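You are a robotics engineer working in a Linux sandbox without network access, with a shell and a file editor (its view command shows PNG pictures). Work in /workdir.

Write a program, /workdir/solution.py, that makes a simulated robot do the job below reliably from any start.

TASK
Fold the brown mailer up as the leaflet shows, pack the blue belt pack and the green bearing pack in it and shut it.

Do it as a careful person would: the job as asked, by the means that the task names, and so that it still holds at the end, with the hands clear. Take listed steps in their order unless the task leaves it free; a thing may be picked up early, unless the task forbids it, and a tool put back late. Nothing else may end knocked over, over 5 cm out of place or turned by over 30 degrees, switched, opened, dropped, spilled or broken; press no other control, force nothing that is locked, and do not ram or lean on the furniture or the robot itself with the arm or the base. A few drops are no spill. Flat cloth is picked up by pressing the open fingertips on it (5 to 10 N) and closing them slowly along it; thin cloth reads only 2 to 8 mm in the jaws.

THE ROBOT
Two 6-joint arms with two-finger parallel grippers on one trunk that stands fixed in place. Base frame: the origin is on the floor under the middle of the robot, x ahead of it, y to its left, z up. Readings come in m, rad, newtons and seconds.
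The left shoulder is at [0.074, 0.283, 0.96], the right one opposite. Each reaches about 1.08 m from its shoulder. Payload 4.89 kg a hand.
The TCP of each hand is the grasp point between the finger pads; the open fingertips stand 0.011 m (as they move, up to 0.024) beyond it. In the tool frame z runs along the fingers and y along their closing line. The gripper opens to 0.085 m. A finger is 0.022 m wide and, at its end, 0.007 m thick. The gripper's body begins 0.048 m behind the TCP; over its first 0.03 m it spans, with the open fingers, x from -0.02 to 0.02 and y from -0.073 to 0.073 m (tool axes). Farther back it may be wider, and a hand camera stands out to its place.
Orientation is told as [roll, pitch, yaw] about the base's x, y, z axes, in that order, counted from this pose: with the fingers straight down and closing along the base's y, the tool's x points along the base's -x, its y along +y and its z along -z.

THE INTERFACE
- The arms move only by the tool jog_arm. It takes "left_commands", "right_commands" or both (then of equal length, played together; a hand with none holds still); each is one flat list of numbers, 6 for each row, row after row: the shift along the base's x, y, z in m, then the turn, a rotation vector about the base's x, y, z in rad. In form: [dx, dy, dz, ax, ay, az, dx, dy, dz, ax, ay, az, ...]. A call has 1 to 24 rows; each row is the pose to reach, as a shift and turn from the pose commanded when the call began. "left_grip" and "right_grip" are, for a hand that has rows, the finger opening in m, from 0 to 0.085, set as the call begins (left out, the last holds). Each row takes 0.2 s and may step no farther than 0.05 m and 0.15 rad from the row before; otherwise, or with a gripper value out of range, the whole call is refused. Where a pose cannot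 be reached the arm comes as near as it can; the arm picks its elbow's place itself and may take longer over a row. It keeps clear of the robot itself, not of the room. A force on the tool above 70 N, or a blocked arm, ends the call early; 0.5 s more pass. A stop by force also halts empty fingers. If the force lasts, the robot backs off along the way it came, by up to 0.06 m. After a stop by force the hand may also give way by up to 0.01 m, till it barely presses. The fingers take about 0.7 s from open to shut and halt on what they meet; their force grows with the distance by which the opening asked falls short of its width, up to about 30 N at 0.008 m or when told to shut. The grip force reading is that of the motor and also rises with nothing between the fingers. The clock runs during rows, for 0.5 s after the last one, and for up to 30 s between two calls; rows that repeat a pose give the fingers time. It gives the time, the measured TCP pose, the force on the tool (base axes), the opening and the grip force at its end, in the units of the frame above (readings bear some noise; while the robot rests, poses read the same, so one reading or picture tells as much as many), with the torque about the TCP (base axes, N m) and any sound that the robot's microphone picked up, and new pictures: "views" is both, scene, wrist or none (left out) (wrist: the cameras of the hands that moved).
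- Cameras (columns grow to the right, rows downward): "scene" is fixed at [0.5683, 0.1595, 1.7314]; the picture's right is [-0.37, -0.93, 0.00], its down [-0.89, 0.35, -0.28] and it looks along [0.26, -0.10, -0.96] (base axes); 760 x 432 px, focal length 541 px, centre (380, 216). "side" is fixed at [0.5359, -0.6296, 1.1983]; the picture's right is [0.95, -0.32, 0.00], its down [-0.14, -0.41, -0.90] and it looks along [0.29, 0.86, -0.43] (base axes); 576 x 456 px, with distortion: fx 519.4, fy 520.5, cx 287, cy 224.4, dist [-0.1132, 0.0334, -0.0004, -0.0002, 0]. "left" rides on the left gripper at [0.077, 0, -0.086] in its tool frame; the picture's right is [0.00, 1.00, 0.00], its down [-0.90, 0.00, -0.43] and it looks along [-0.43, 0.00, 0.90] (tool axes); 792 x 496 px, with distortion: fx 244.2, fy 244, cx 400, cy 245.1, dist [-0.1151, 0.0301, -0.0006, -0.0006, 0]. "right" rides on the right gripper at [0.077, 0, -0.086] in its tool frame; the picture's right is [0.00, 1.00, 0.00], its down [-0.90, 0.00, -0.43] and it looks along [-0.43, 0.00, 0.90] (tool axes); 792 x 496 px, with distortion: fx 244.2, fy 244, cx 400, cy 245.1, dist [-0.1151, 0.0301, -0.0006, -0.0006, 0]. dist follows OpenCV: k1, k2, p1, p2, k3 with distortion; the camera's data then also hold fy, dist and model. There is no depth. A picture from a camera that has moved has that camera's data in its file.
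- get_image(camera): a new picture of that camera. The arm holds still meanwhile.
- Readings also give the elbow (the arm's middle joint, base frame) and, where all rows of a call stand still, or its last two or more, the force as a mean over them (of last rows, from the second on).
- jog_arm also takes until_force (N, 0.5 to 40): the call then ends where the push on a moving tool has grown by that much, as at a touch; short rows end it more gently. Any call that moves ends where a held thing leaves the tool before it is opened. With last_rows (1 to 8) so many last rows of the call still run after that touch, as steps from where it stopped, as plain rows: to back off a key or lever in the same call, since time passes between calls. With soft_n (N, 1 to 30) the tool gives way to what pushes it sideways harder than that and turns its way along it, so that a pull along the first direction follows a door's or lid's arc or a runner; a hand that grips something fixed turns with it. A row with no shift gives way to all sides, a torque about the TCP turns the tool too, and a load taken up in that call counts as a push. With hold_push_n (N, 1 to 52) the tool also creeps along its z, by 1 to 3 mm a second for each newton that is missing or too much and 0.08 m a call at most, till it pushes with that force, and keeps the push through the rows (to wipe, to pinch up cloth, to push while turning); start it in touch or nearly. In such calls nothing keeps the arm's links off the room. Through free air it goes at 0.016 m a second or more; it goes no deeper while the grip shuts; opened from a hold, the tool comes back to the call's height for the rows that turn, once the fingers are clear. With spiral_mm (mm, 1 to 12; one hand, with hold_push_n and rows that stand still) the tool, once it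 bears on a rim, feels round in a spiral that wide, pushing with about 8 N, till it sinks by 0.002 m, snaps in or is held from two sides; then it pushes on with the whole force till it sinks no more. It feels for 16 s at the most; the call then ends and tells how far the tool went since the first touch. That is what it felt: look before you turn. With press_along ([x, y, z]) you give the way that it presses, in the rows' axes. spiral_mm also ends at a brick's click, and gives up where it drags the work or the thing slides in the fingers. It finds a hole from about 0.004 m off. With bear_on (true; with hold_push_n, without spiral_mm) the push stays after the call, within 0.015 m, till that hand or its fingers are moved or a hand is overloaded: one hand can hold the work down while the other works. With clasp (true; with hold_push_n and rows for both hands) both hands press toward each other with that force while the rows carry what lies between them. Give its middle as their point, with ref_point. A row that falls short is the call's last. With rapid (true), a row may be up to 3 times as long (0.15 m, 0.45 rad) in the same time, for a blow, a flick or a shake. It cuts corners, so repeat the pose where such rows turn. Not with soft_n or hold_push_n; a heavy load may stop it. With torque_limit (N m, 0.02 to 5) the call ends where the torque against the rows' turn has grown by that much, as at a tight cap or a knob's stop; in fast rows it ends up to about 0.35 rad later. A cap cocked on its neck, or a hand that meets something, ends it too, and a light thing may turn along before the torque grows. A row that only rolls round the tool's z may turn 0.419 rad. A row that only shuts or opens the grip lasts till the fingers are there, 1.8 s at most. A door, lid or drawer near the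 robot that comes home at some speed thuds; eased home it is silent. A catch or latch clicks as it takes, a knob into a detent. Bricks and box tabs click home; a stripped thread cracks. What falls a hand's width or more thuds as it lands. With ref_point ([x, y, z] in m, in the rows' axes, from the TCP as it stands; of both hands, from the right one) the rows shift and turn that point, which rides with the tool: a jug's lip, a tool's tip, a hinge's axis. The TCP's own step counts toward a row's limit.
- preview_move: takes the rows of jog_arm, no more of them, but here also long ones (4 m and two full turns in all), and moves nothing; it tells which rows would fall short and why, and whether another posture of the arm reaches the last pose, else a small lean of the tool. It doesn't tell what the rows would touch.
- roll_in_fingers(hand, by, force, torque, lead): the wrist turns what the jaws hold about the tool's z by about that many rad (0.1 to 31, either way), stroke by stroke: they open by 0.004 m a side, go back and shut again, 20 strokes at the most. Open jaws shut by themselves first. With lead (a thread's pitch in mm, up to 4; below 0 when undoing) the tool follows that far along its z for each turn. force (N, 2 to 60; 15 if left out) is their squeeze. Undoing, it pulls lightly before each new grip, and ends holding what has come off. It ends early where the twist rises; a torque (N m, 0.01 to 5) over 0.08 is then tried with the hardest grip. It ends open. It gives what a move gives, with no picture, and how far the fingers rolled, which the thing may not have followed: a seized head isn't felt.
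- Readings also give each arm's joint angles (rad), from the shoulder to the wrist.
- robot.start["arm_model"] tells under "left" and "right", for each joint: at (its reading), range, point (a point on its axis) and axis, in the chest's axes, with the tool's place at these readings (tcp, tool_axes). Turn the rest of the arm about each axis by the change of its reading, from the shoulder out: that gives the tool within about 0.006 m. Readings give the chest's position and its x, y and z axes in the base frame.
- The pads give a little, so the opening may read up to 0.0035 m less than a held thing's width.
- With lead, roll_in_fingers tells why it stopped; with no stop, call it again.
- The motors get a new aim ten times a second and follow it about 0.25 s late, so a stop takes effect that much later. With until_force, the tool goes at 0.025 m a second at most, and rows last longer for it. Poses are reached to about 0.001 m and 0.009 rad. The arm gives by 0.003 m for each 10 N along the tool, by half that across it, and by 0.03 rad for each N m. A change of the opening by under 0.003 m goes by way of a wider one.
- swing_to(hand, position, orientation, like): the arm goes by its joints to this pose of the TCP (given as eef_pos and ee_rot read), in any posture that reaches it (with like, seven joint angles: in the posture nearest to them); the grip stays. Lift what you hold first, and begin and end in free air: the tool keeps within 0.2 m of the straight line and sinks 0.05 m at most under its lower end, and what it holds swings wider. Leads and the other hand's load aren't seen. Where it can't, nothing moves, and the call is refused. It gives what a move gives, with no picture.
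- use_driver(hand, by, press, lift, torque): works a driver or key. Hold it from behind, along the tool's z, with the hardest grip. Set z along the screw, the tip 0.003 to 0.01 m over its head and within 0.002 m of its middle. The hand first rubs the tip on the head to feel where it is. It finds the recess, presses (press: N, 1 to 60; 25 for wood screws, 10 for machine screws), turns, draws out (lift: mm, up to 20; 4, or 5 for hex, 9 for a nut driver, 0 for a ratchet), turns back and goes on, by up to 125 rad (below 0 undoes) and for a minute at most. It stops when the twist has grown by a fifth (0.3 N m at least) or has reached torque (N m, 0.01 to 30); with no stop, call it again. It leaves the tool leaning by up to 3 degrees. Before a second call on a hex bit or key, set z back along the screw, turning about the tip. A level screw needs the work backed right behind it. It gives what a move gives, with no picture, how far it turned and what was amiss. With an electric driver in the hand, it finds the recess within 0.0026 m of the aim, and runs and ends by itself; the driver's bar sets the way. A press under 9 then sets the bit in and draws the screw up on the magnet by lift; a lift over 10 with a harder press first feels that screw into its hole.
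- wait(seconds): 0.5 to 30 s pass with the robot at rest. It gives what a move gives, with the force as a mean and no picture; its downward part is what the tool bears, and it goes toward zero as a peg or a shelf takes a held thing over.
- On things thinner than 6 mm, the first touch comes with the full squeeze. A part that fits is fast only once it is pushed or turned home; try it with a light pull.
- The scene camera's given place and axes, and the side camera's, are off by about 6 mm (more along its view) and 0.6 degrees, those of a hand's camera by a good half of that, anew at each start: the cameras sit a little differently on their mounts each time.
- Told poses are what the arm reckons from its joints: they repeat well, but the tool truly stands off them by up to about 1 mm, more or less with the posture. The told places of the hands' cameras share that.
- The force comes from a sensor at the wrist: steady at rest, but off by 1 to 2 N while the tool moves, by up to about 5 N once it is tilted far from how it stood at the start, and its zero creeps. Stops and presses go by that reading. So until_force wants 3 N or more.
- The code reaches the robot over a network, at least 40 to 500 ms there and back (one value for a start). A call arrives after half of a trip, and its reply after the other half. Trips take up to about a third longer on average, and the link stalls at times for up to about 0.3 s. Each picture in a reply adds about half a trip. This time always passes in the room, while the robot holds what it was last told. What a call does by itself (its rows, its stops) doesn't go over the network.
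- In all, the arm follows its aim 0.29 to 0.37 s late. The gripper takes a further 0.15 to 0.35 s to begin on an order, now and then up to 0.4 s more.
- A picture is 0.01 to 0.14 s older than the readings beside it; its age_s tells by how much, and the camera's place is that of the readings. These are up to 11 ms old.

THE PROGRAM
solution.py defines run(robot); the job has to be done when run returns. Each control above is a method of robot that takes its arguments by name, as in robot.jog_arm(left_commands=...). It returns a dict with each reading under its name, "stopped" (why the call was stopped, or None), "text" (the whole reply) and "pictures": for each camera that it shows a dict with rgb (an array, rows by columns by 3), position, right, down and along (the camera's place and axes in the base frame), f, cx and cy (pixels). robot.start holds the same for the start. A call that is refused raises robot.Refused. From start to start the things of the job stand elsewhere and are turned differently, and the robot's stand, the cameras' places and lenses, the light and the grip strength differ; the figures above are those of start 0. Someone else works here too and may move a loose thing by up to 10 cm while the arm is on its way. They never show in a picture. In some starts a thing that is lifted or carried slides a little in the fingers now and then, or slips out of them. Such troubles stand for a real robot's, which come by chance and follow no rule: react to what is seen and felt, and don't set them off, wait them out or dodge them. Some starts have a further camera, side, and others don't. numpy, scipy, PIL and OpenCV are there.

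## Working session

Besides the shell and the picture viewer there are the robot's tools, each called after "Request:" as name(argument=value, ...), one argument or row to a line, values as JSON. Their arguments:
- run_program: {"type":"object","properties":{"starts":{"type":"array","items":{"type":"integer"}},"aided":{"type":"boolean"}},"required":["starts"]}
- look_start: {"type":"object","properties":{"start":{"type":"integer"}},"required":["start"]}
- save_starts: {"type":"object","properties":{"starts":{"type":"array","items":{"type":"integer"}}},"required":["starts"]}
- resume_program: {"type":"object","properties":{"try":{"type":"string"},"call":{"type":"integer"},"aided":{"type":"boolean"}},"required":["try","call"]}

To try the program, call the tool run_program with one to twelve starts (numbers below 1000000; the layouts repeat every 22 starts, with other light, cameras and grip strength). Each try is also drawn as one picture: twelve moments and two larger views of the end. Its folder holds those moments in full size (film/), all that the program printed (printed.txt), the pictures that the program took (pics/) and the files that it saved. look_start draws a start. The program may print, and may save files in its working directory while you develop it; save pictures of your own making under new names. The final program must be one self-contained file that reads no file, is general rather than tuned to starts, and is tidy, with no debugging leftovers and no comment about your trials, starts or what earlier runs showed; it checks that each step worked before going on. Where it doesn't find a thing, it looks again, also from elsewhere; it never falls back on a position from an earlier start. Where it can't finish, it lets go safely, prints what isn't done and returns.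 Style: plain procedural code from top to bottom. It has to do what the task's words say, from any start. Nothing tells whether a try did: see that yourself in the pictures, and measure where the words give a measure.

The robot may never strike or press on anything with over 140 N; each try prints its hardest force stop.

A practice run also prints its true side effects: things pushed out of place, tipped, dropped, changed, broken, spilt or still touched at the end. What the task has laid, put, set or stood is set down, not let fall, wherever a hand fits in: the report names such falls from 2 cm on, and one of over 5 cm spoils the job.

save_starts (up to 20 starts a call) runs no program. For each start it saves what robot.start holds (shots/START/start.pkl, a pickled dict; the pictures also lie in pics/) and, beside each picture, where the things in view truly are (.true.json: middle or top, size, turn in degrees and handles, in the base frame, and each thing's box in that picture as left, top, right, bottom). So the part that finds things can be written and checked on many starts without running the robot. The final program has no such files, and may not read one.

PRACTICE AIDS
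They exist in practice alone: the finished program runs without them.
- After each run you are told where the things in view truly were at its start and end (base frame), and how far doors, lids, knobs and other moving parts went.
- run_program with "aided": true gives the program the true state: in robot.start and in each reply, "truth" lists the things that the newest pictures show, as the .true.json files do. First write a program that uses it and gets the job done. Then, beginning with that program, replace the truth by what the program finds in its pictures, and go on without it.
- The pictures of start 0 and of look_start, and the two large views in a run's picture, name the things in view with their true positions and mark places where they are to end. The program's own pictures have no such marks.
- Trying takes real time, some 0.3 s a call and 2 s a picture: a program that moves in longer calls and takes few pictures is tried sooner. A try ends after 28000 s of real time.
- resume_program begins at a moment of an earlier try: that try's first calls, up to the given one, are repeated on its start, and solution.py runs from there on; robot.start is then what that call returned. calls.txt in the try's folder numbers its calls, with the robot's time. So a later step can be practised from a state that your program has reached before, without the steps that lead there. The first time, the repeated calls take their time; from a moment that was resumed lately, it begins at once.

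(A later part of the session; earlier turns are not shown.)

```bash
cd /workdir; wc -l w/*.py; ls runs
```

```text
   26 w/cam.py
   21 w/e1.py
   26 w/e2.py
   25 w/e3.py
   25 w/e4.py
   32 w/e5.py
   24 w/e6.py
  150 w/lib.py
  108 w/lib0.py
    7 w/r.py
  118 w/steps.py
  562 total
003_start3
004_start3
005_start3
006_start3
007_start3
008_start13
009_start7
010_start7
011_start7
012_start7
013_start7
014_start7
015_start7
016_start7
017_start7
018_start7
```

```bash
cd /workdir; cat w/lib.py; cat w/steps.py; cat w/r.py
```

```text
import numpy as np, cv2, builtins
from scipy.spatial.transform import Rotation as Rot
np.set_printoptions(precision=4, suppress=True, linewidth=200)
R0=np.diag([-1.,1.,-1.])
S={}
LOG=open('log.txt','w')
def print(*a):
    builtins.print(*a,file=LOG); LOG.flush()
def sd(a): return np.sin(np.radians(a))
def cd(a): return np.cos(np.radians(a))
def rv(v): return Rot.from_rotvec(v).as_matrix()
def rx(a): return rv([np.radians(a),0,0])
def ry(a): return rv([0,np.radians(a),0])
def rz(a): return rv([0,0,np.radians(a)])
def unit(v):
    v=np.asarray(v,float); return v/np.linalg.norm(v)
def V(*a): return np.array(a,float)
def pose_of(r,h):
    return np.array(r[h+'_eef_pos'],float), Rot.from_euler('xyz',r[h+'_ee_rot']).as_matrix()@R0
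def init(robot):
    S['robot']=robot; S['r']=robot.start; S['n']=0
    if 'left_eef_pos' not in robot.start: S['r']=robot.wait(seconds=0.5); S['n']+=1
    S['cmd']={h:pose_of(S['r'],h) for h in('left','right')}
    S['w']={h:S['r'][h+'_grip_width']*1000 for h in('left','right')}
    S['T']={}; S['seen']=[]
    truth(robot.start)
def truth(r):
    t=r.get('truth')
    if t is None: return
    S['seen']=[x['name'] for x in t]
    for x in t: S['T'][x['name']]=x
def setframe(x,y,a):
    S['o']=np.array([x,y,0.740]); S['M']=rz(a); S['yaw']=a
def frame():
    m=S['T']['brown mailer']; c=V(*m['centre'][:2]); a=m['yaw']
    ref={'left outer wall':(-93.3,0),'right outer wall':(93.3,0),'front wall':(0,-56.5),'back wall':(0,56.5)}
    A=[(0,0)];B=[c]
    for k,p in ref.items():
        if 'brown mailer '+k in S['seen']: A.append(p); B.append(V(*S['T']['brown mailer '+k]['pivot'][:2]))
    A=V(*A)/1000;B=V(*B)
    if len(A)>2:
        a0=A-A.mean(0);b0=B-B.mean(0)
        a2=np.degrees(np.arctan2((a0[:,0]*b0[:,1]-a0[:,1]*b0[:,0]).sum(),(a0*b0).sum())); a=float(np.clip(a2,a-.5,a+.5))
    c=(B-A@rz(a)[:2,:2].T).mean(0)
    setframe(c[0],c[1],a)
def W(p): return S['o']+S['M']@(np.asarray(p,float)/1000)
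def L(p): return S['M'].T@(np.asarray(p,float)-S['o'])*1000
def ori(z,x):
    z=unit(z); x=np.asarray(x,float); x=unit(x-z*(x@z))
    return np.stack([x,np.cross(z,x),z],1)
def lean(t,az,cam):
    """hand leaning by t toward azimuth az (0=+x, -90=front); cam = azimuth of the camera before leaning"""
    return rv(np.radians(t)*V(-sd(az),cd(az),0))@ori([0,0,-1],[cd(cam),sd(cam),0])
def tipz(w):
    y=37.0-(85-w)/2
    return 11+np.sqrt(57.5**2-y*y)-44.0
def tip(p,R,off=(0,0,24)):
    R=S['M']@R
    return W(p)-R@(np.asarray(off,float)/1000), R
def tipnow(h,off=None):
    p,R=pose_of(S['r'],h)
    if off is None: off=(0,0,tipz(min(85,S['r'][h+'_grip_width']*1000)))
    return L(p+R@V(*off)/1000)
def force(h): return S['M'].T@np.array(S['r'][h+'_force'])
def rep(tag='',hands=('left','right')):
    r=S['r']; s='%s #%d'%(tag,S['n'])
    for h in hands:
        s+=' %s%s F%s'%(h[0].upper(),np.round(tipnow(h),1).tolist(),np.round(force(h),1).tolist())
        if r[h+'_grip_width']>0.0003: s+=' w%.1f'%(r[h+'_grip_width']*1000)
    print(s.replace(', ',' '))
def short(k): return ''.join(w[0] for w in k[13:].split()).replace('llw','LW').replace('rlw','RW')
def image(c,name=None):
    r=S['robot'].get_image(camera=c); truth(r); S['n']+=1
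    if name: cv2.imwrite(name+'.png',r['pictures'][c]['rgb'][...,::-1])
    return r['pictures'][c]
def angles(cams=('scene',),tag='',name=None):
    seen=[]
    for c in cams:
        image(c,name and name+'_'+c); seen+=S['seen']
    S['seen']=seen
    m=S['T']['brown mailer']
    if 'o' not in S: frame()
    for e in ('front','back'):
        k='brown mailer %s wall'%e
        for q in ('left','right'):
            t='brown mailer %s %s ear'%(q,e)
            if k not in seen and t in seen:
                a=S['M'].T@V(*S['T'][t]['axis']); a*=np.sign(a[2])
                S['T'][k]=dict(now=np.degrees(np.arctan2(a[2],a[1]*(1 if e=='back' else -1)))); S['est']=S.get('est',[])+[k]; seen=seen+[k]
    print('   A',tag,'#%d'%S['n'],np.round(L(m['centre'])).astype(int).tolist() if 'brown mailer' in seen else '?',m['yaw'],m['tilt'],' '.join('%s=%.0f'%(short(k),v['now']) for k,v in sorted(S['T'].items()) if 'now' in v and k in seen and abs(v['now'])>1.5))
def sync(h): S['cmd'][h]=pose_of(S['r'],h)
def note(r):
    t=[l for l in r['text'].split('\n') if not l.startswith(('left_','right_','time_s','chest','left joints','right joints'))]
    t=[l for l in t if 'changed by as much as was asked' not in l and not (l.startswith('stops so far') and len(l)<50)]
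    if t: print('   !!#%d'%S['n'],' | '.join(t)[:230])
def move(left=None,right=None,step=0.04,astep=0.14,lg=None,rg=None,hold=0,**kw):
    paths={h:(p if isinstance(p,list) else [p]) for h,p in(('left',left),('right',right)) if p is not None}
    n=max(len(p) for p in paths.values())
    rows={h:[] for h in paths}; cur={h:S['cmd'][h] for h in paths}
    for i in range(n):
        tg={h:paths[h][min(i,len(paths[h])-1)] for h in paths}
        dr={h:Rot.from_matrix(tg[h][1]@cur[h][1].T).as_rotvec() for h in paths}
        k=max(1,max(int(np.ceil(max(np.linalg.norm(tg[h][0]-cur[h][0])/step,np.linalg.norm(dr[h])/astep)-1e-6)) for h in paths))
        for h in paths:
            for j in range(1,k+1):
                rows[h].append((cur[h][0]+(tg[h][0]-cur[h][0])*j/k, rv(dr[h]*j/k)@cur[h][1]))
        cur=tg
    for h in paths: rows[h]+=[rows[h][-1]]*hold
    N=len(next(iter(rows.values())))
    for i in range(0,N,24):
        a=dict(kw)
        for h in paths:
            p0,Q=S['cmd'][h]
            a[h+'_commands']=[float(v) for p,R in rows[h][i:i+24] for v in np.r_[p-p0,Rot.from_matrix(R@Q.T).as_rotvec()]]
        if lg is not None and i==0: a['left_grip']=lg/1000
        if rg is not None and i==0: a['right_grip']=rg/1000
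        r=S['robot'].jog_arm(**a); S['r']=r; truth(r); S['n']+=1; note(r)
        if r['stopped'] and 'passed its limit' in r['stopped']: rep('HARD'); angles(('scene','left','right'),'hard','hard'); raise SystemError('hard stop')
        if 'out of reach' in r['text'] or 'thud' in r['text']: rep('BAD'); raise SystemError('reach or thud')
        if r['stopped'] and 'left the tool' in r['stopped']:
            for h in paths: sync(h)
            return move(**{h:rows[h][i+1:] or rows[h][-1:] for h in paths},step=step,astep=astep,**kw)
        if r['stopped']:
            for h in paths:
                pts=[S['cmd'][h]]+rows[h][i:i+24]; m=pose_of(r,h)[0]; best=None
                for (p,P),(q,Q) in zip(pts,pts[1:]):
                    t=np.clip((m-p)@(q-p)/max((q-p)@(q-p),1e-12),0,1); x=p+t*(q-p); e=np.linalg.norm(x-m)
                    if best is None or e<best[0]: best=(e,(x,rv(t*Rot.from_matrix(Q@P.T).as_rotvec())@P))
                S['cmd'][h]=best[1] if best[0]<0.003 else pose_of(r,h)
            break
        for h in paths:
            S['cmd'][h]=rows[h][min(i+23,N-1)]
            e=np.linalg.norm(S['cmd'][h][0]-pose_of(r,h)[0])
            if e>0.02: print('   off',h,round(e*1000))
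    return r
def go(h,path,w=None,**kw):
    return move(**{h:path,h[0]+'g':w},**kw)
def shift(h,d):
    p,R=S['cmd'][h]; return p+S['M']@(np.asarray(d,float)/1000),R
def back(h,d):
    p,R=S['cmd'][h]; return p-R[:,2]*d/1000,R
def bear(h,n=22):
    go(h,shift(h,[0,0,-25]),until_force=4)
    go(h,shift(h,[0,0,0]),hold=5,hold_push_n=n,bear_on=True,press_along=[0,0,-1]); sync(h)
def unbear(h):
    w=S['r'][h+'_grip_width']*1000
    go(h,shift(h,[0,0,14]),w+4 if w>5 else None,hold=1); sync(h)
HANDS=('left','right')
SG={'left':-1,'right':1}
OTHER={'left':'right','right':'left'}
def hinge(k): return S['T']['brown mailer '+k]['now']
def pull(goal):
    R=lean(0,0,-90)
    P=lambda h,dx,z: tip([SG[h]*(148+dx),67+dx,z],R)
    move(left=P('left',5,120),right=P('right',5,120),lg=0,rg=0)
    move(left=P('left',5,10),right=P('right',5,10))
    z={}
    for h in HANDS:
        go(h,P(h,5,-5),until_force=3); z[h]=tipnow(h)[2]; rep('table',(h,))
    a=V(S['o'][0],S['o'][1],S['yaw']); path={h:[] for h in HANDS}
    for t in np.linspace(0,1,8):
        setframe(*(a+(V(*goal)-a)*t))
        for h in HANDS: path[h].append(P(h,0,z[h]+0.3))
    move(**path,step=0.012,hold=1); rep('pulled')
    move(**{h:[P(h,3,2),P(h,3,100)] for h in HANDS})
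    angles(('left','right')); frame()
def back_wall():
    RL=lean(65,180,0)
    RH=lean(52,-90,-90); off=(11,0,tipz(60))
    H=lambda x,y,z: tip([x,y,z],RH,off)
    move(left=tip([-170,175,60],RL),right=H(0,-100,25),rg=60)
    go('right',H(0,-100,-24),step=0.008,hold=1); angles(('left',),'seesaw')
    go('left',[tip([-160,175,13],RL),tip([-72,175,13],RL)],step=0.03); rep('under')
    go('right',[H(0,-100,10)],step=0.008)
    go('right',[H(0,-100,55),H(-10,-8,55),H(-10,-8,20)]); angles(('right',),'propped'); bear('right',28); rep('hold'); angles(('right',),'held')
    def at(a):
        t=np.clip((a-30)/60,0,1)
        r=np.interp(a,[85,120],[118,80]); d=np.interp(a,[10,60,140,170],[12,9,11,12])
        return tip([-72,56.5+r*cd(a)+d*sd(a),1.5+r*sd(a)-d*cd(a)],lean(65,180-20*t,-20*t))
    go('left',[at(a) for a in list(range(20,111,10))+[100,90,80,70,60,50]],hold=1); rep('arc'); angles(('left',))
    RS=lean(0,0,0); Q=lambda z: tip([188,12,z],RS,(0,0,tipz(50)))
    unbear('right'); go('right',[H(-10,-15,60),Q(90),Q(14)],50,hold=1); bear('right',28); angles(('left',),'side')
    go('left',[at(a) for a in range(60,161,10)],hold=1); rep('arc'); angles(('left',))
    go('left',[at(a) for a in range(165,181,5)],until_force=10); rep('arc'); angles(('left','scene'),'top','top')
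    R=S['M'].T@at(90)[1]
    go('left',[at(a) for a in range(165,59,-10)]+[tip([-190,135,110],R)]); unbear('right'); go('right',Q(120)); angles(('right',),'rest'); frame()
def hold_base(h):
    s=SG[h]; R=lean(0,0,-90); P=lambda x,y,z: tip([s*x,y,z],R,(0,0,tipz(40)))
    go(h,[P(200,5,130),P(32,5,110),P(32,17,50),P(32,17,14)],40,hold=1); bear(h,25); rep('hold')
def free_base(h):
    s=SG[h]; R=lean(0,0,-90); P=lambda x,y,z: tip([s*x,y,z],R,(0,0,tipz(40)))
    unbear(h); go(h,[P(32,10,50),P(32,5,110),P(200,0,130)])
def front_wall():
    R=lean(45,-90,-90); X=62
    def at(a):
        r=np.interp(a,[0,90,140],[50,42,42]); d=np.interp(a,[0,45,90,135,180],[15,13,9,2,9])
        return tip([X,-56.5-r*cd(a)-d*sd(a),1.5+r*sd(a)-d*cd(a)],R)
    go('right',[tip([150,-150,100],R),tip([X,-150,40],R),tip([X,-150,-22],R),tip([X,-112,-22],R)],0,hold=1)
    go('right',[at(a) for a in range(10,131,10)],hold=1); rep('arc'); angles(('right',))
    go('right',[at(a) for a in range(140,161,10)],hold=1); rep('arc'); angles(('right',))
    go('right',[at(a) for a in range(165,186,5)],until_force=12); rep('arc'); angles(('right',),'top','ftop')
    go('right',[at(a) for a in range(165,59,-15)]+[tip([X,-120,60],R),tip([X,-120,110],R)]); angles(('right',),'rest'); frame()
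def ear_point(s,e,b,f,h=24,r=36,t=10):
    u=V(0,e*cd(b),sd(b)); m=V(0,-e*sd(b),cd(b)); x=V(s,0,0)
    return V(s*90,e*56.5,1.5)+h*u+r*(cd(f)*x+sd(f)*m)+t*(sd(f)*x-cd(f)*m)
def ears(h,top=160):
    s=SG[h]; az=90-90*s
    for e,k in ((-1,'front wall'),(1,'back wall')):
        b=hinge(k)
        Rf=lambda f: rx(np.interp(f,[30,120],[-e*(95-b),12*(e>0)]))@lean(np.interp(f,[30,110],[45,25]),az,-90)
        at=lambda f: tip(ear_point(s,e,b,f),Rf(f))
        p=ear_point(s,e,b,0,t=28); R=Rf(0)
        go(h,[tip([s*180,p[1],110],R),tip([s*175,p[1],50],R),tip(p,R)],0,hold=1)
        go(h,[at(f) for f in np.linspace(0,top,12)],hold=1); rep('ear',(h,)); angles((h,))
        go(h,[at(f) for f in np.linspace(top-15,60,6)]+[tip([s*150,e*45,45],Rf(60)),tip([s*180,e*45,110],Rf(60))]); angles((h,),'rest')
def lift_side(h):
    s=SG[h]; R=lean(50,-90,-90)
    def at(a):
        r=95; d=np.interp(a,[0,90],[13,8]); y=np.interp(a,[0,15],[-46,-40])
        return tip([s*(93.3+r*cd(a)+d*sd(a)),y,1.5+r*sd(a)-d*cd(a)],R)
    go(h,[tip([s*190,-90,100],R),tip([s*188,-80,-25],R),tip([s*188,-47,-25],R)],0,hold=1)
    go(h,[at(a) for a in range(0,81,10)],hold=1); rep('lift',(h,)); angles((h,))
    go(h,[at(a) for a in range(70,19,-10)]+[shift_tip(at(20),[0,-45,0]),shift_tip(at(20),[s*40,-45,90])]); angles((h,),'rest')
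def shift_tip(P,d): return P[0]+S['M']@V(*d)/1000,P[1]
def right_walls(h):
    s=SG[h]; az=90-90*s
    for e in (1,-1):
        R=rx(-e*20)@lean(45,az,-90)
        P=lambda x,y,z: tip([s*x,e*y,z],R)
        go(h,[P(180,100,110),P(150,100,50),P(76,100,42)],0,hold=1)
        go(h,[P(76,66,42)],step=0.012,hold=1); rep('right',(h,)); angles((h,))
        go(h,[P(76,100,42),P(150,100,50),P(180,100,110)]); angles((h,),'rest')
def vee(a,r):
    k=min(0.62*a,45+0.25*a); c=V(93.3-6.8*sd(k),59.5+6.8*cd(k))
    return c+r*V(-sd(a),cd(a)),V(cd(a),sd(a))
def wrap_side(h):
    s=SG[h]; az=90-90*s; w=59
    def P(x,z,t): return tip([s*x,0,z],lean(t,az,-90),(0,s*(w/2+3),tipz(w)-3))
    A=lambda a: P(93.3+102*cd(a)+4.5*sd(a),1.5+102*sd(a)-4.5*cd(a),48)
    def B(a):
        p,n=vee(a,38); return P(*(p+4.5*n),np.interp(a,[60,90],[48,42]))
    def C(a):
        p,n=vee(a,36); p=p+1.5*n; q=V(95.3,24); d=q-p; v=np.linalg.norm(d); c=(p+q)/2
        return tip([s*c[0],0,c[1]],lean(np.degrees(np.arctan2(-d[1],d[0])),az,-90),(0,0,tipz(v))),v
    go(h,[P(245,120,48),P(235,62,48),P(200,62,48)],w,hold=1)
    go(h,[A(a) for a in range(40,91,10)]+[B(a) for a in range(10,61,10)],hold=1); rep('60',(h,)); angles((h,),'','w1')
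    go(h,[B(a) for a in range(70,91,10)],hold=1); rep('over',(h,)); angles((h,),'','w2')
    for a in range(100,181,10):
        p,v=C(a); go(h,p); go(h,p,v,hold=2); rep('C%d'%a,(h,)); angles((h,),'','w3_%d'%a)
    go(h,shift(h,[0,0,0]),0,hold=3); rep('shut',(h,)); angles((h,),'','w4')
    go(h,shift(h,[0,0,-6]),step=0.002,hold=1); rep('drag',(h,)); angles((h,),'','w5')
    go(h,shift(h,[0,0,0]),26,hold=4); angles((h,),'open','w6')
def hold_far(h):
    s=SG[h]; R=lean(20,90-90*s,-90)
    go(h,[tip([s*150,0,130],R),tip([s*45,0,110],R),tip([s*45,0,16],R)],0,hold=1); bear(h,25); rep('hold')
def squeeze(h,a0,a1=180):
    s=SG[h]; az=90-90*s
    def C(a):
        p,n=vee(a,36); p=p+1.5*n; q=V(95.3,24); d=q-p; v=np.linalg.norm(d); c=(p+q)/2
        return tip([s*c[0],0,c[1]],lean(np.degrees(np.arctan2(-d[1],d[0])),az,-90),(0,0,tipz(v))),v
    for a in range(a0,a1+1,15):
        p,v=C(a); go(h,p); go(h,p,v,hold=2); rep('C%d'%a,(h,)); angles((h,),'','w3_%d'%a)
def ear_press(h):
    s=SG[h]; R=lean(70,90-90*s,90+90*s)
    P=lambda z,w,x=98: tip([s*x,0,z],R,(-11,0,tipz(w)-14))
    go(h,[P(130,36,170),P(70,36)],36,hold=1); angles((h,),'above','e0')
    for x,z,w in ((98,53,36),(96,49,28),(94,45,20),(92,41,14),(91,37,10)):
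        go(h,P(z,w,x),w,step=0.003,hold=3); rep('press',(h,)); angles((h,),'','e1_%d'%w)
def run(robot):
    init(robot); angles(('left','right')); frame()
    unbear('right'); R=lean(20,0,-90); go('right',[tip([45,0,110],R),tip([150,0,140],R)]); angles(('left','right'),'free')
    ear_press('right'); h='left'; squeeze(h,120)
    go(h,shift(h,[0,0,0]),0,hold=3); rep('shut'); angles((h,),'','w4')
    go(h,shift(h,[0,0,0]),26,hold=4); angles((h,),'open','w6')
    go('right',shift('right',[0,0,35]),hold=1); angles(('left','right'),'released')
```

View /workdir/runs/018_start7/film.png

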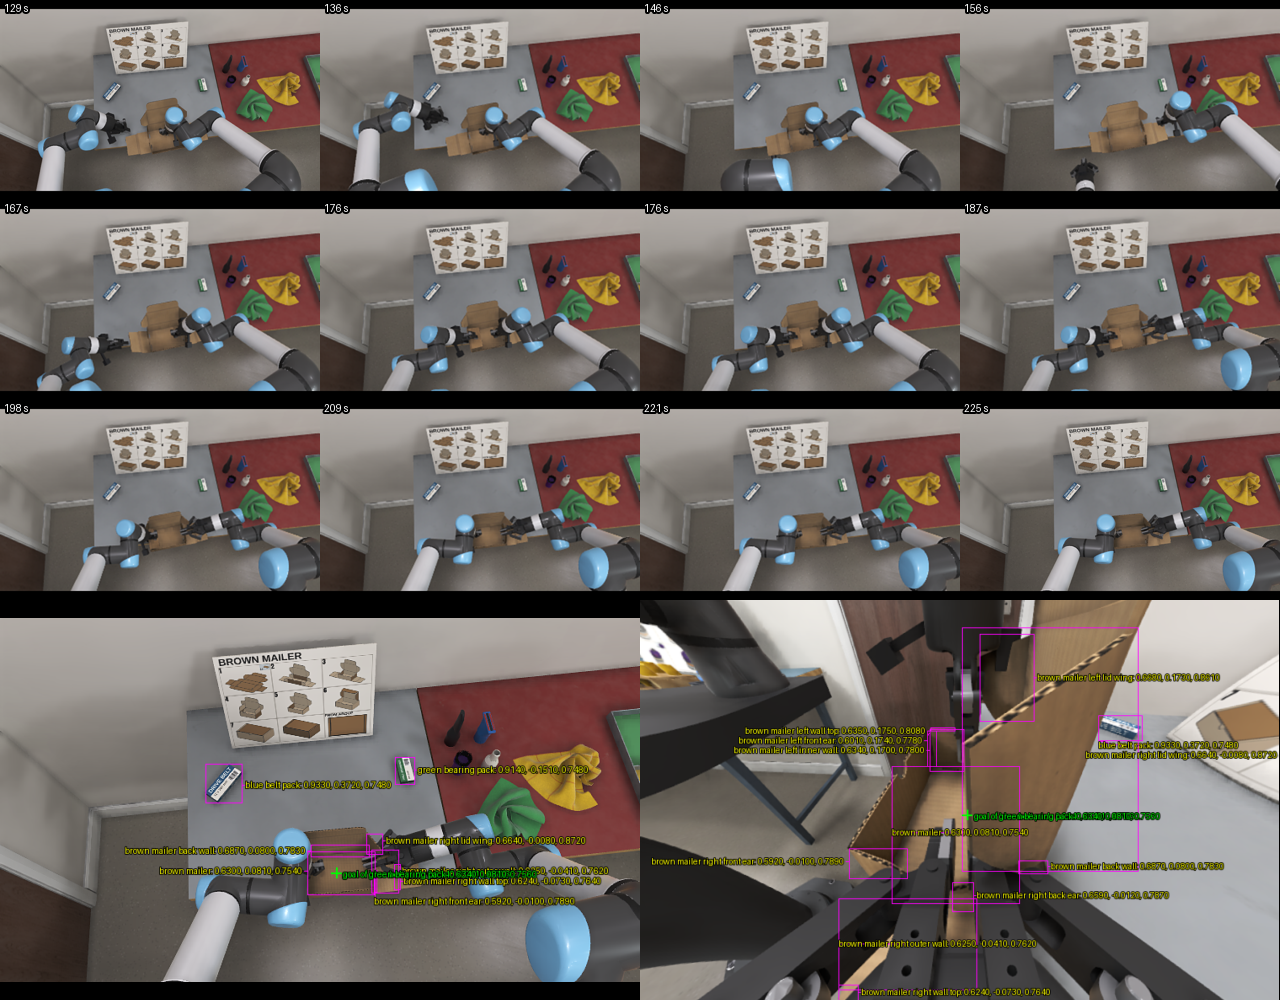

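```bash
cd /workdir; cat runs/018_start7/log.txt; ls runs/018_start7; ls start0 start0/pics; cat shots/7/pics/*scene.true.json | head -150
```

```text
   A  #2 [0, 0, 1] -85.0 0 bw=74 fw=77 lbe=98 lfe=95 liw=33 LW=45 low=90 lwt=63 rbe=81 rfe=80
   A free #6 [0, 0, 1] -85.0 0 bw=74 fw=77 lbe=98 lfe=95 liw=34 LW=45 low=90 lwt=62 rbe=81 rfe=80 RW=48
   A above #8 [0, 0, 1] -85.0 0 bw=74 fw=77 lbe=97 lfe=94 liw=35 LW=45 low=89 lwt=62 rbe=81 rfe=80 RW=48
press #9 R[80.5 0.8 60.3] F[-1.7 -1.6 1.3] w35.5
   A  #10 [0, 0, 1] -85.0 0 bw=74 fw=77 lbe=97 lfe=95 liw=35 LW=45 low=89 lwt=63 rbe=81 rfe=80 RW=48
press #11 R[79.3 0.8 57.0] F[-1.0 -2.0 5.1] w27.3
   A  #12 [0, 0, 1] -85.0 0 bw=80 fw=77 lbe=92 lfe=94 liw=34 LW=45 low=89 lwt=63 rbe=82 rfe=80 RW=48
press #13 R[76.7 0.7 53.0] F[-0.7 -2.9 4.3] w16.8
   A  #14 [0, 0, 1] -85.0 0 bw=86 fw=82 lbe=89 lfe=89 liw=34 LW=45 low=89 lwt=64 rbe=84 rfe=82 RW=48
press #15 R[75.2 0.4 51.1] F[-1.2 -3.3 7.7] w12.1
   A  #16 [0, 0, 1] -85.0 0 bw=88 fw=84 lbe=90 lfe=89 liw=33 LW=44 low=89 lwt=64 rbe=86 rfe=82 RW=48
press #17 R[73.8 0.4 48.8] F[-0.1 -4.7 12.6] w6.2
   A  #18 [0, 0, 1] -85.0 0 bw=91 fw=85 lbe=90 lfe=89 liw=28 LW=41 low=88 lwt=69 rbe=87 rfe=83 RW=48
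C120 #20 L[-75.1 -0.2 33.9] F[2.5 -0.5 0.4] w46.4
   A  #21 [0, 0, 1] -85.0 0 bw=91 fw=85 lbe=90 lfe=89 liw=41 LW=44 low=88 lwt=77 rbe=87 rfe=83 RW=48
C135 #23 L[-78.2 0.9 30.3] F[-1.9 0.6 1.9] w37.4
   A  #24 [0, 1, 2] -85.0 0 bw=91 fw=85 lbe=89 lfe=89 liw=54 LW=55 low=88 lwt=79 rbe=87 rfe=83 RW=48
C150 #26 L[-82.2 1.4 27.9] F[-3.7 -0.1 4.6] w29.3
   A  #27 [0, 2, 2] -86.0 0 bw=91 fw=86 lbe=89 lfe=89 liw=69 LW=66 low=88 lwt=79 rbe=87 rfe=82 RW=48
C165 #29 L[-86.9 2.2 27.3] F[-6.6 0.0 7.1] w19.9
   A  #30 [0, 3, 3] -86.0 1 bw=91 fw=86 lbe=90 lfe=89 liw=88 LW=74 low=89 lwt=78 rbe=88 rfe=82 RW=48
   !!#32 stopped in row 3 (left hand): the held thing left the tool; the commanded pose is now the measured one
   !!#33 stopped in row 2 (left hand): the held thing left the tool; the commanded pose is now the measured one
   !!#34 stopped in row 1 (left hand): the held thing left the tool; the commanded pose is now the measured one
   !!#35 stopped in row 1 (left hand): the held thing left the tool; the commanded pose is now the measured one
   !!#36 stopped in row 1 (left hand): the held thing left the tool; the commanded pose is now the measured one
   !!#37 stopped in row 1 (left hand): the held thing left the tool; the commanded pose is now the measured one
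   !!#38 stopped in row 1 (left hand): the held thing left the tool; the commanded pose is now the measured one
C180 #39 L[-88.6 3.3 28.8] F[-0.4 5.5 14.4] w11.7
   A  #40 [1, 2, 4] -90.0 2 bw=91 fw=86 lbe=90 lfe=90 liw=109 LW=81 low=90 lwt=71 rbe=73 rfe=79 RW=48 row=3
shut #41 L[-88.3 3.0 28.4] F[-1.2 3.1 13.8] w12.1 R[73.8 0.7 48.7] F[-1.3 -0.4 0.4] w8.6
   A  #42 [1, 2, 4] -90.0 2 bw=90 fw=86 lbe=90 lfe=90 liw=109 LW=82 low=90 lwt=72 rbe=73 rfe=79 RW=48 row=3
   A open #44 [8, 2, 4] -91.0 2 bw=90 fw=86 lbe=90 lfe=90 liw=108 LW=72 low=90 lwt=72 rbe=81 rfe=79 RW=51 row=2
   A released #47 [12, 0, 14] -92.0 4 bw=90 fw=87 lbe=90 lfe=90 liw=108 LW=78 low=90 lwt=72 rbe=81 rfe=79 RW=52
calls.txt
e0_right.png
e1_10_right.png
e1_14_right.png
e1_20_right.png
e1_28_right.png
e1_36_right.png
film
film.png
log.txt
pics
printed.txt
solution.py
w3_120_left.png
w3_135_left.png
w3_150_left.png
w3_165_left.png
w3_180_left.png
w4_left.png
w6_left.png
start0:
pics

start0/pics:
000_left.json
000_left.png
000_right.json
000_right.png
000_scene.json
000_scene.png
000_side.json
000_side.png
{"time_s": 0.0, "things": [{"name": "brown mailer", "centre": [0.751, 0.106, 0.741], "size": [0.186, 0.113, 0.003], "yaw": -95.0, "tilt": 0, "foot_top_z": [0.74, 0.743], "box": [343, 232, 425, 281]}, {"name": "blue belt pack", "centre": [0.933, 0.372, 0.748], "size": [0.11, 0.045, 0.016], "yaw": -41.0, "tilt": 0, "foot_top_z": [0.74, 0.756], "box": [244, 173, 287, 219]}, {"name": "brown mailer inside", "top": [0.755, 0.106, 0.743], "size": [0.142, 0.086], "yaw": -95.0}, {"name": "green bearing pack", "centre": [0.914, -0.151, 0.748], "size": [0.075, 0.04, 0.016], "yaw": 3.0, "tilt": 0, "foot_top_z": [0.74, 0.756], "box": [469, 165, 492, 197]}, {"name": "brown mailer right inner wall", "centre": [0.735, -0.08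, 0.741], "handles": [[0.733, -0.1, 0.741]], "moves": "turns", "axis": [-1.0, 0.09, 0.0], "pivot": [0.737, -0.051, 0.741], "now": 0.0, "shut_open": [90.0, 0.0], "box": [450, 233, 478, 277]}, {"name": "brown mailer left front ear", "centre": [0.677, 0.228, 0.741], "handles": [[0.683, 0.247, 0.741]], "moves": "turns", "axis": [1.0, -0.09, 0.0], "pivot": [0.673, 0.203, 0.741], "now": -0.0, "shut_open": [90.0, 0.0], "box": [322, 282, 345, 305]}, {"name": "green cloth", "centre": [0.738, -0.399, 0.755], "corners": [[0.743, -0.504, 0.753], [0.863, -0.426, 0.741], [0.73, -0.308, 0.741], [0.655, -0.457, 0.741]], "top_z": 0.799, "own_corners": [[0.784, -0.355, 0.741], [0.672, -0.386, 0.741], [0.655, -0.457, 0.741], [0.863, -0.426, 0.741]], "lies_open": 0.3, "box": [560, 189, 613, 251]}, {"name": "brown mailer right front ear", "centre": [0.657, -0.001, 0.741], "handles": [[0.659, -0.021, 0.741]], "moves": "turns", "axis": [-1.0, 0.09, 0.0], "pivot": [0.657, 0.024, 0.741], "now": -0.0, "shut_open": [90.0, 0.0], "box": [423, 279, 447, 302]}, {"name": "brown mailer right wall top", "centre": [0.738, -0.048, 0.741], "moves": "turns", "axis": [-1.0, 0.09, 0.0], "pivot": [0.738, -0.044, 0.741], "now": 0.0, "shut_open": [90.0, 0.0], "box": [447, 233, 453, 277]}, {"name": "brown mailer left inner wall", "centre": [0.767, 0.292, 0.741], "handles": [[0.769, 0.313, 0.741]], "moves": "turns", "axis": [1.0, -0.09, 0.0], "pivot": [0.765, 0.264, 0.741], "now": 0.0, "shut_open": [90.0, 0.0], "box": [289, 236, 316, 280]}, {"name": "brown mailer left wall top", "centre": [0.764, 0.261, 0.741], "moves": "turns", "axis": [1.0, -0.09, 0.0], "pivot": [0.764, 0.257, 0.741], "now": 0.0, "shut_open": [90.0, 0.0], "box": [315, 236, 319, 280]}, {"name": "brown mailer left outer wall", "centre": [0.761, 0.228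, 0.741], "moves": "turns", "axis": [1.0, -0.09, 0.0], "pivot": [0.759, 0.199, 0.741], "now": -0.0, "shut_open": [90.0, 0.0], "box": [317, 234, 343, 282]}, {"name": "brown mailer right outer wall", "centre": [0.74, -0.016, 0.741], "moves": "turns", "axis": [-1.0, 0.09, 0.0], "pivot": [0.743, 0.013, 0.741], "now": -0.0, "shut_open": [90.0, 0.0], "box": [422, 231, 451, 279]}, {"name": "purple dusting nozzle", "centre": [0.902, -0.305, 0.779], "size": [0.047, 0.047, 0.079], "yaw": -90.0, "tilt": 0, "foot_top_z": [0.74, 0.819], "box": [535, 156, 561, 187]}, {"name": "brown mailer front wall", "centre": [0.666, 0.114, 0.741], "moves": "turns", "axis": [0.09, 1.0, 0.0], "pivot": [0.695, 0.111, 0.741], "now": 0.0, "shut_open": [90.0, 0.0], "box": [344, 278, 425, 306]}, {"name": "brown mailer right back ear", "centre": [0.825, -0.015, 0.741], "handles": [[0.819, -0.035, 0.741]], "moves": "turns", "axis": [-1.0, 0.09, 0.0], "pivot": [0.829, 0.009, 0.741], "now": 0.0, "shut_open": [90.0, 0.0], "box": [420, 211, 443, 231]}]}
```

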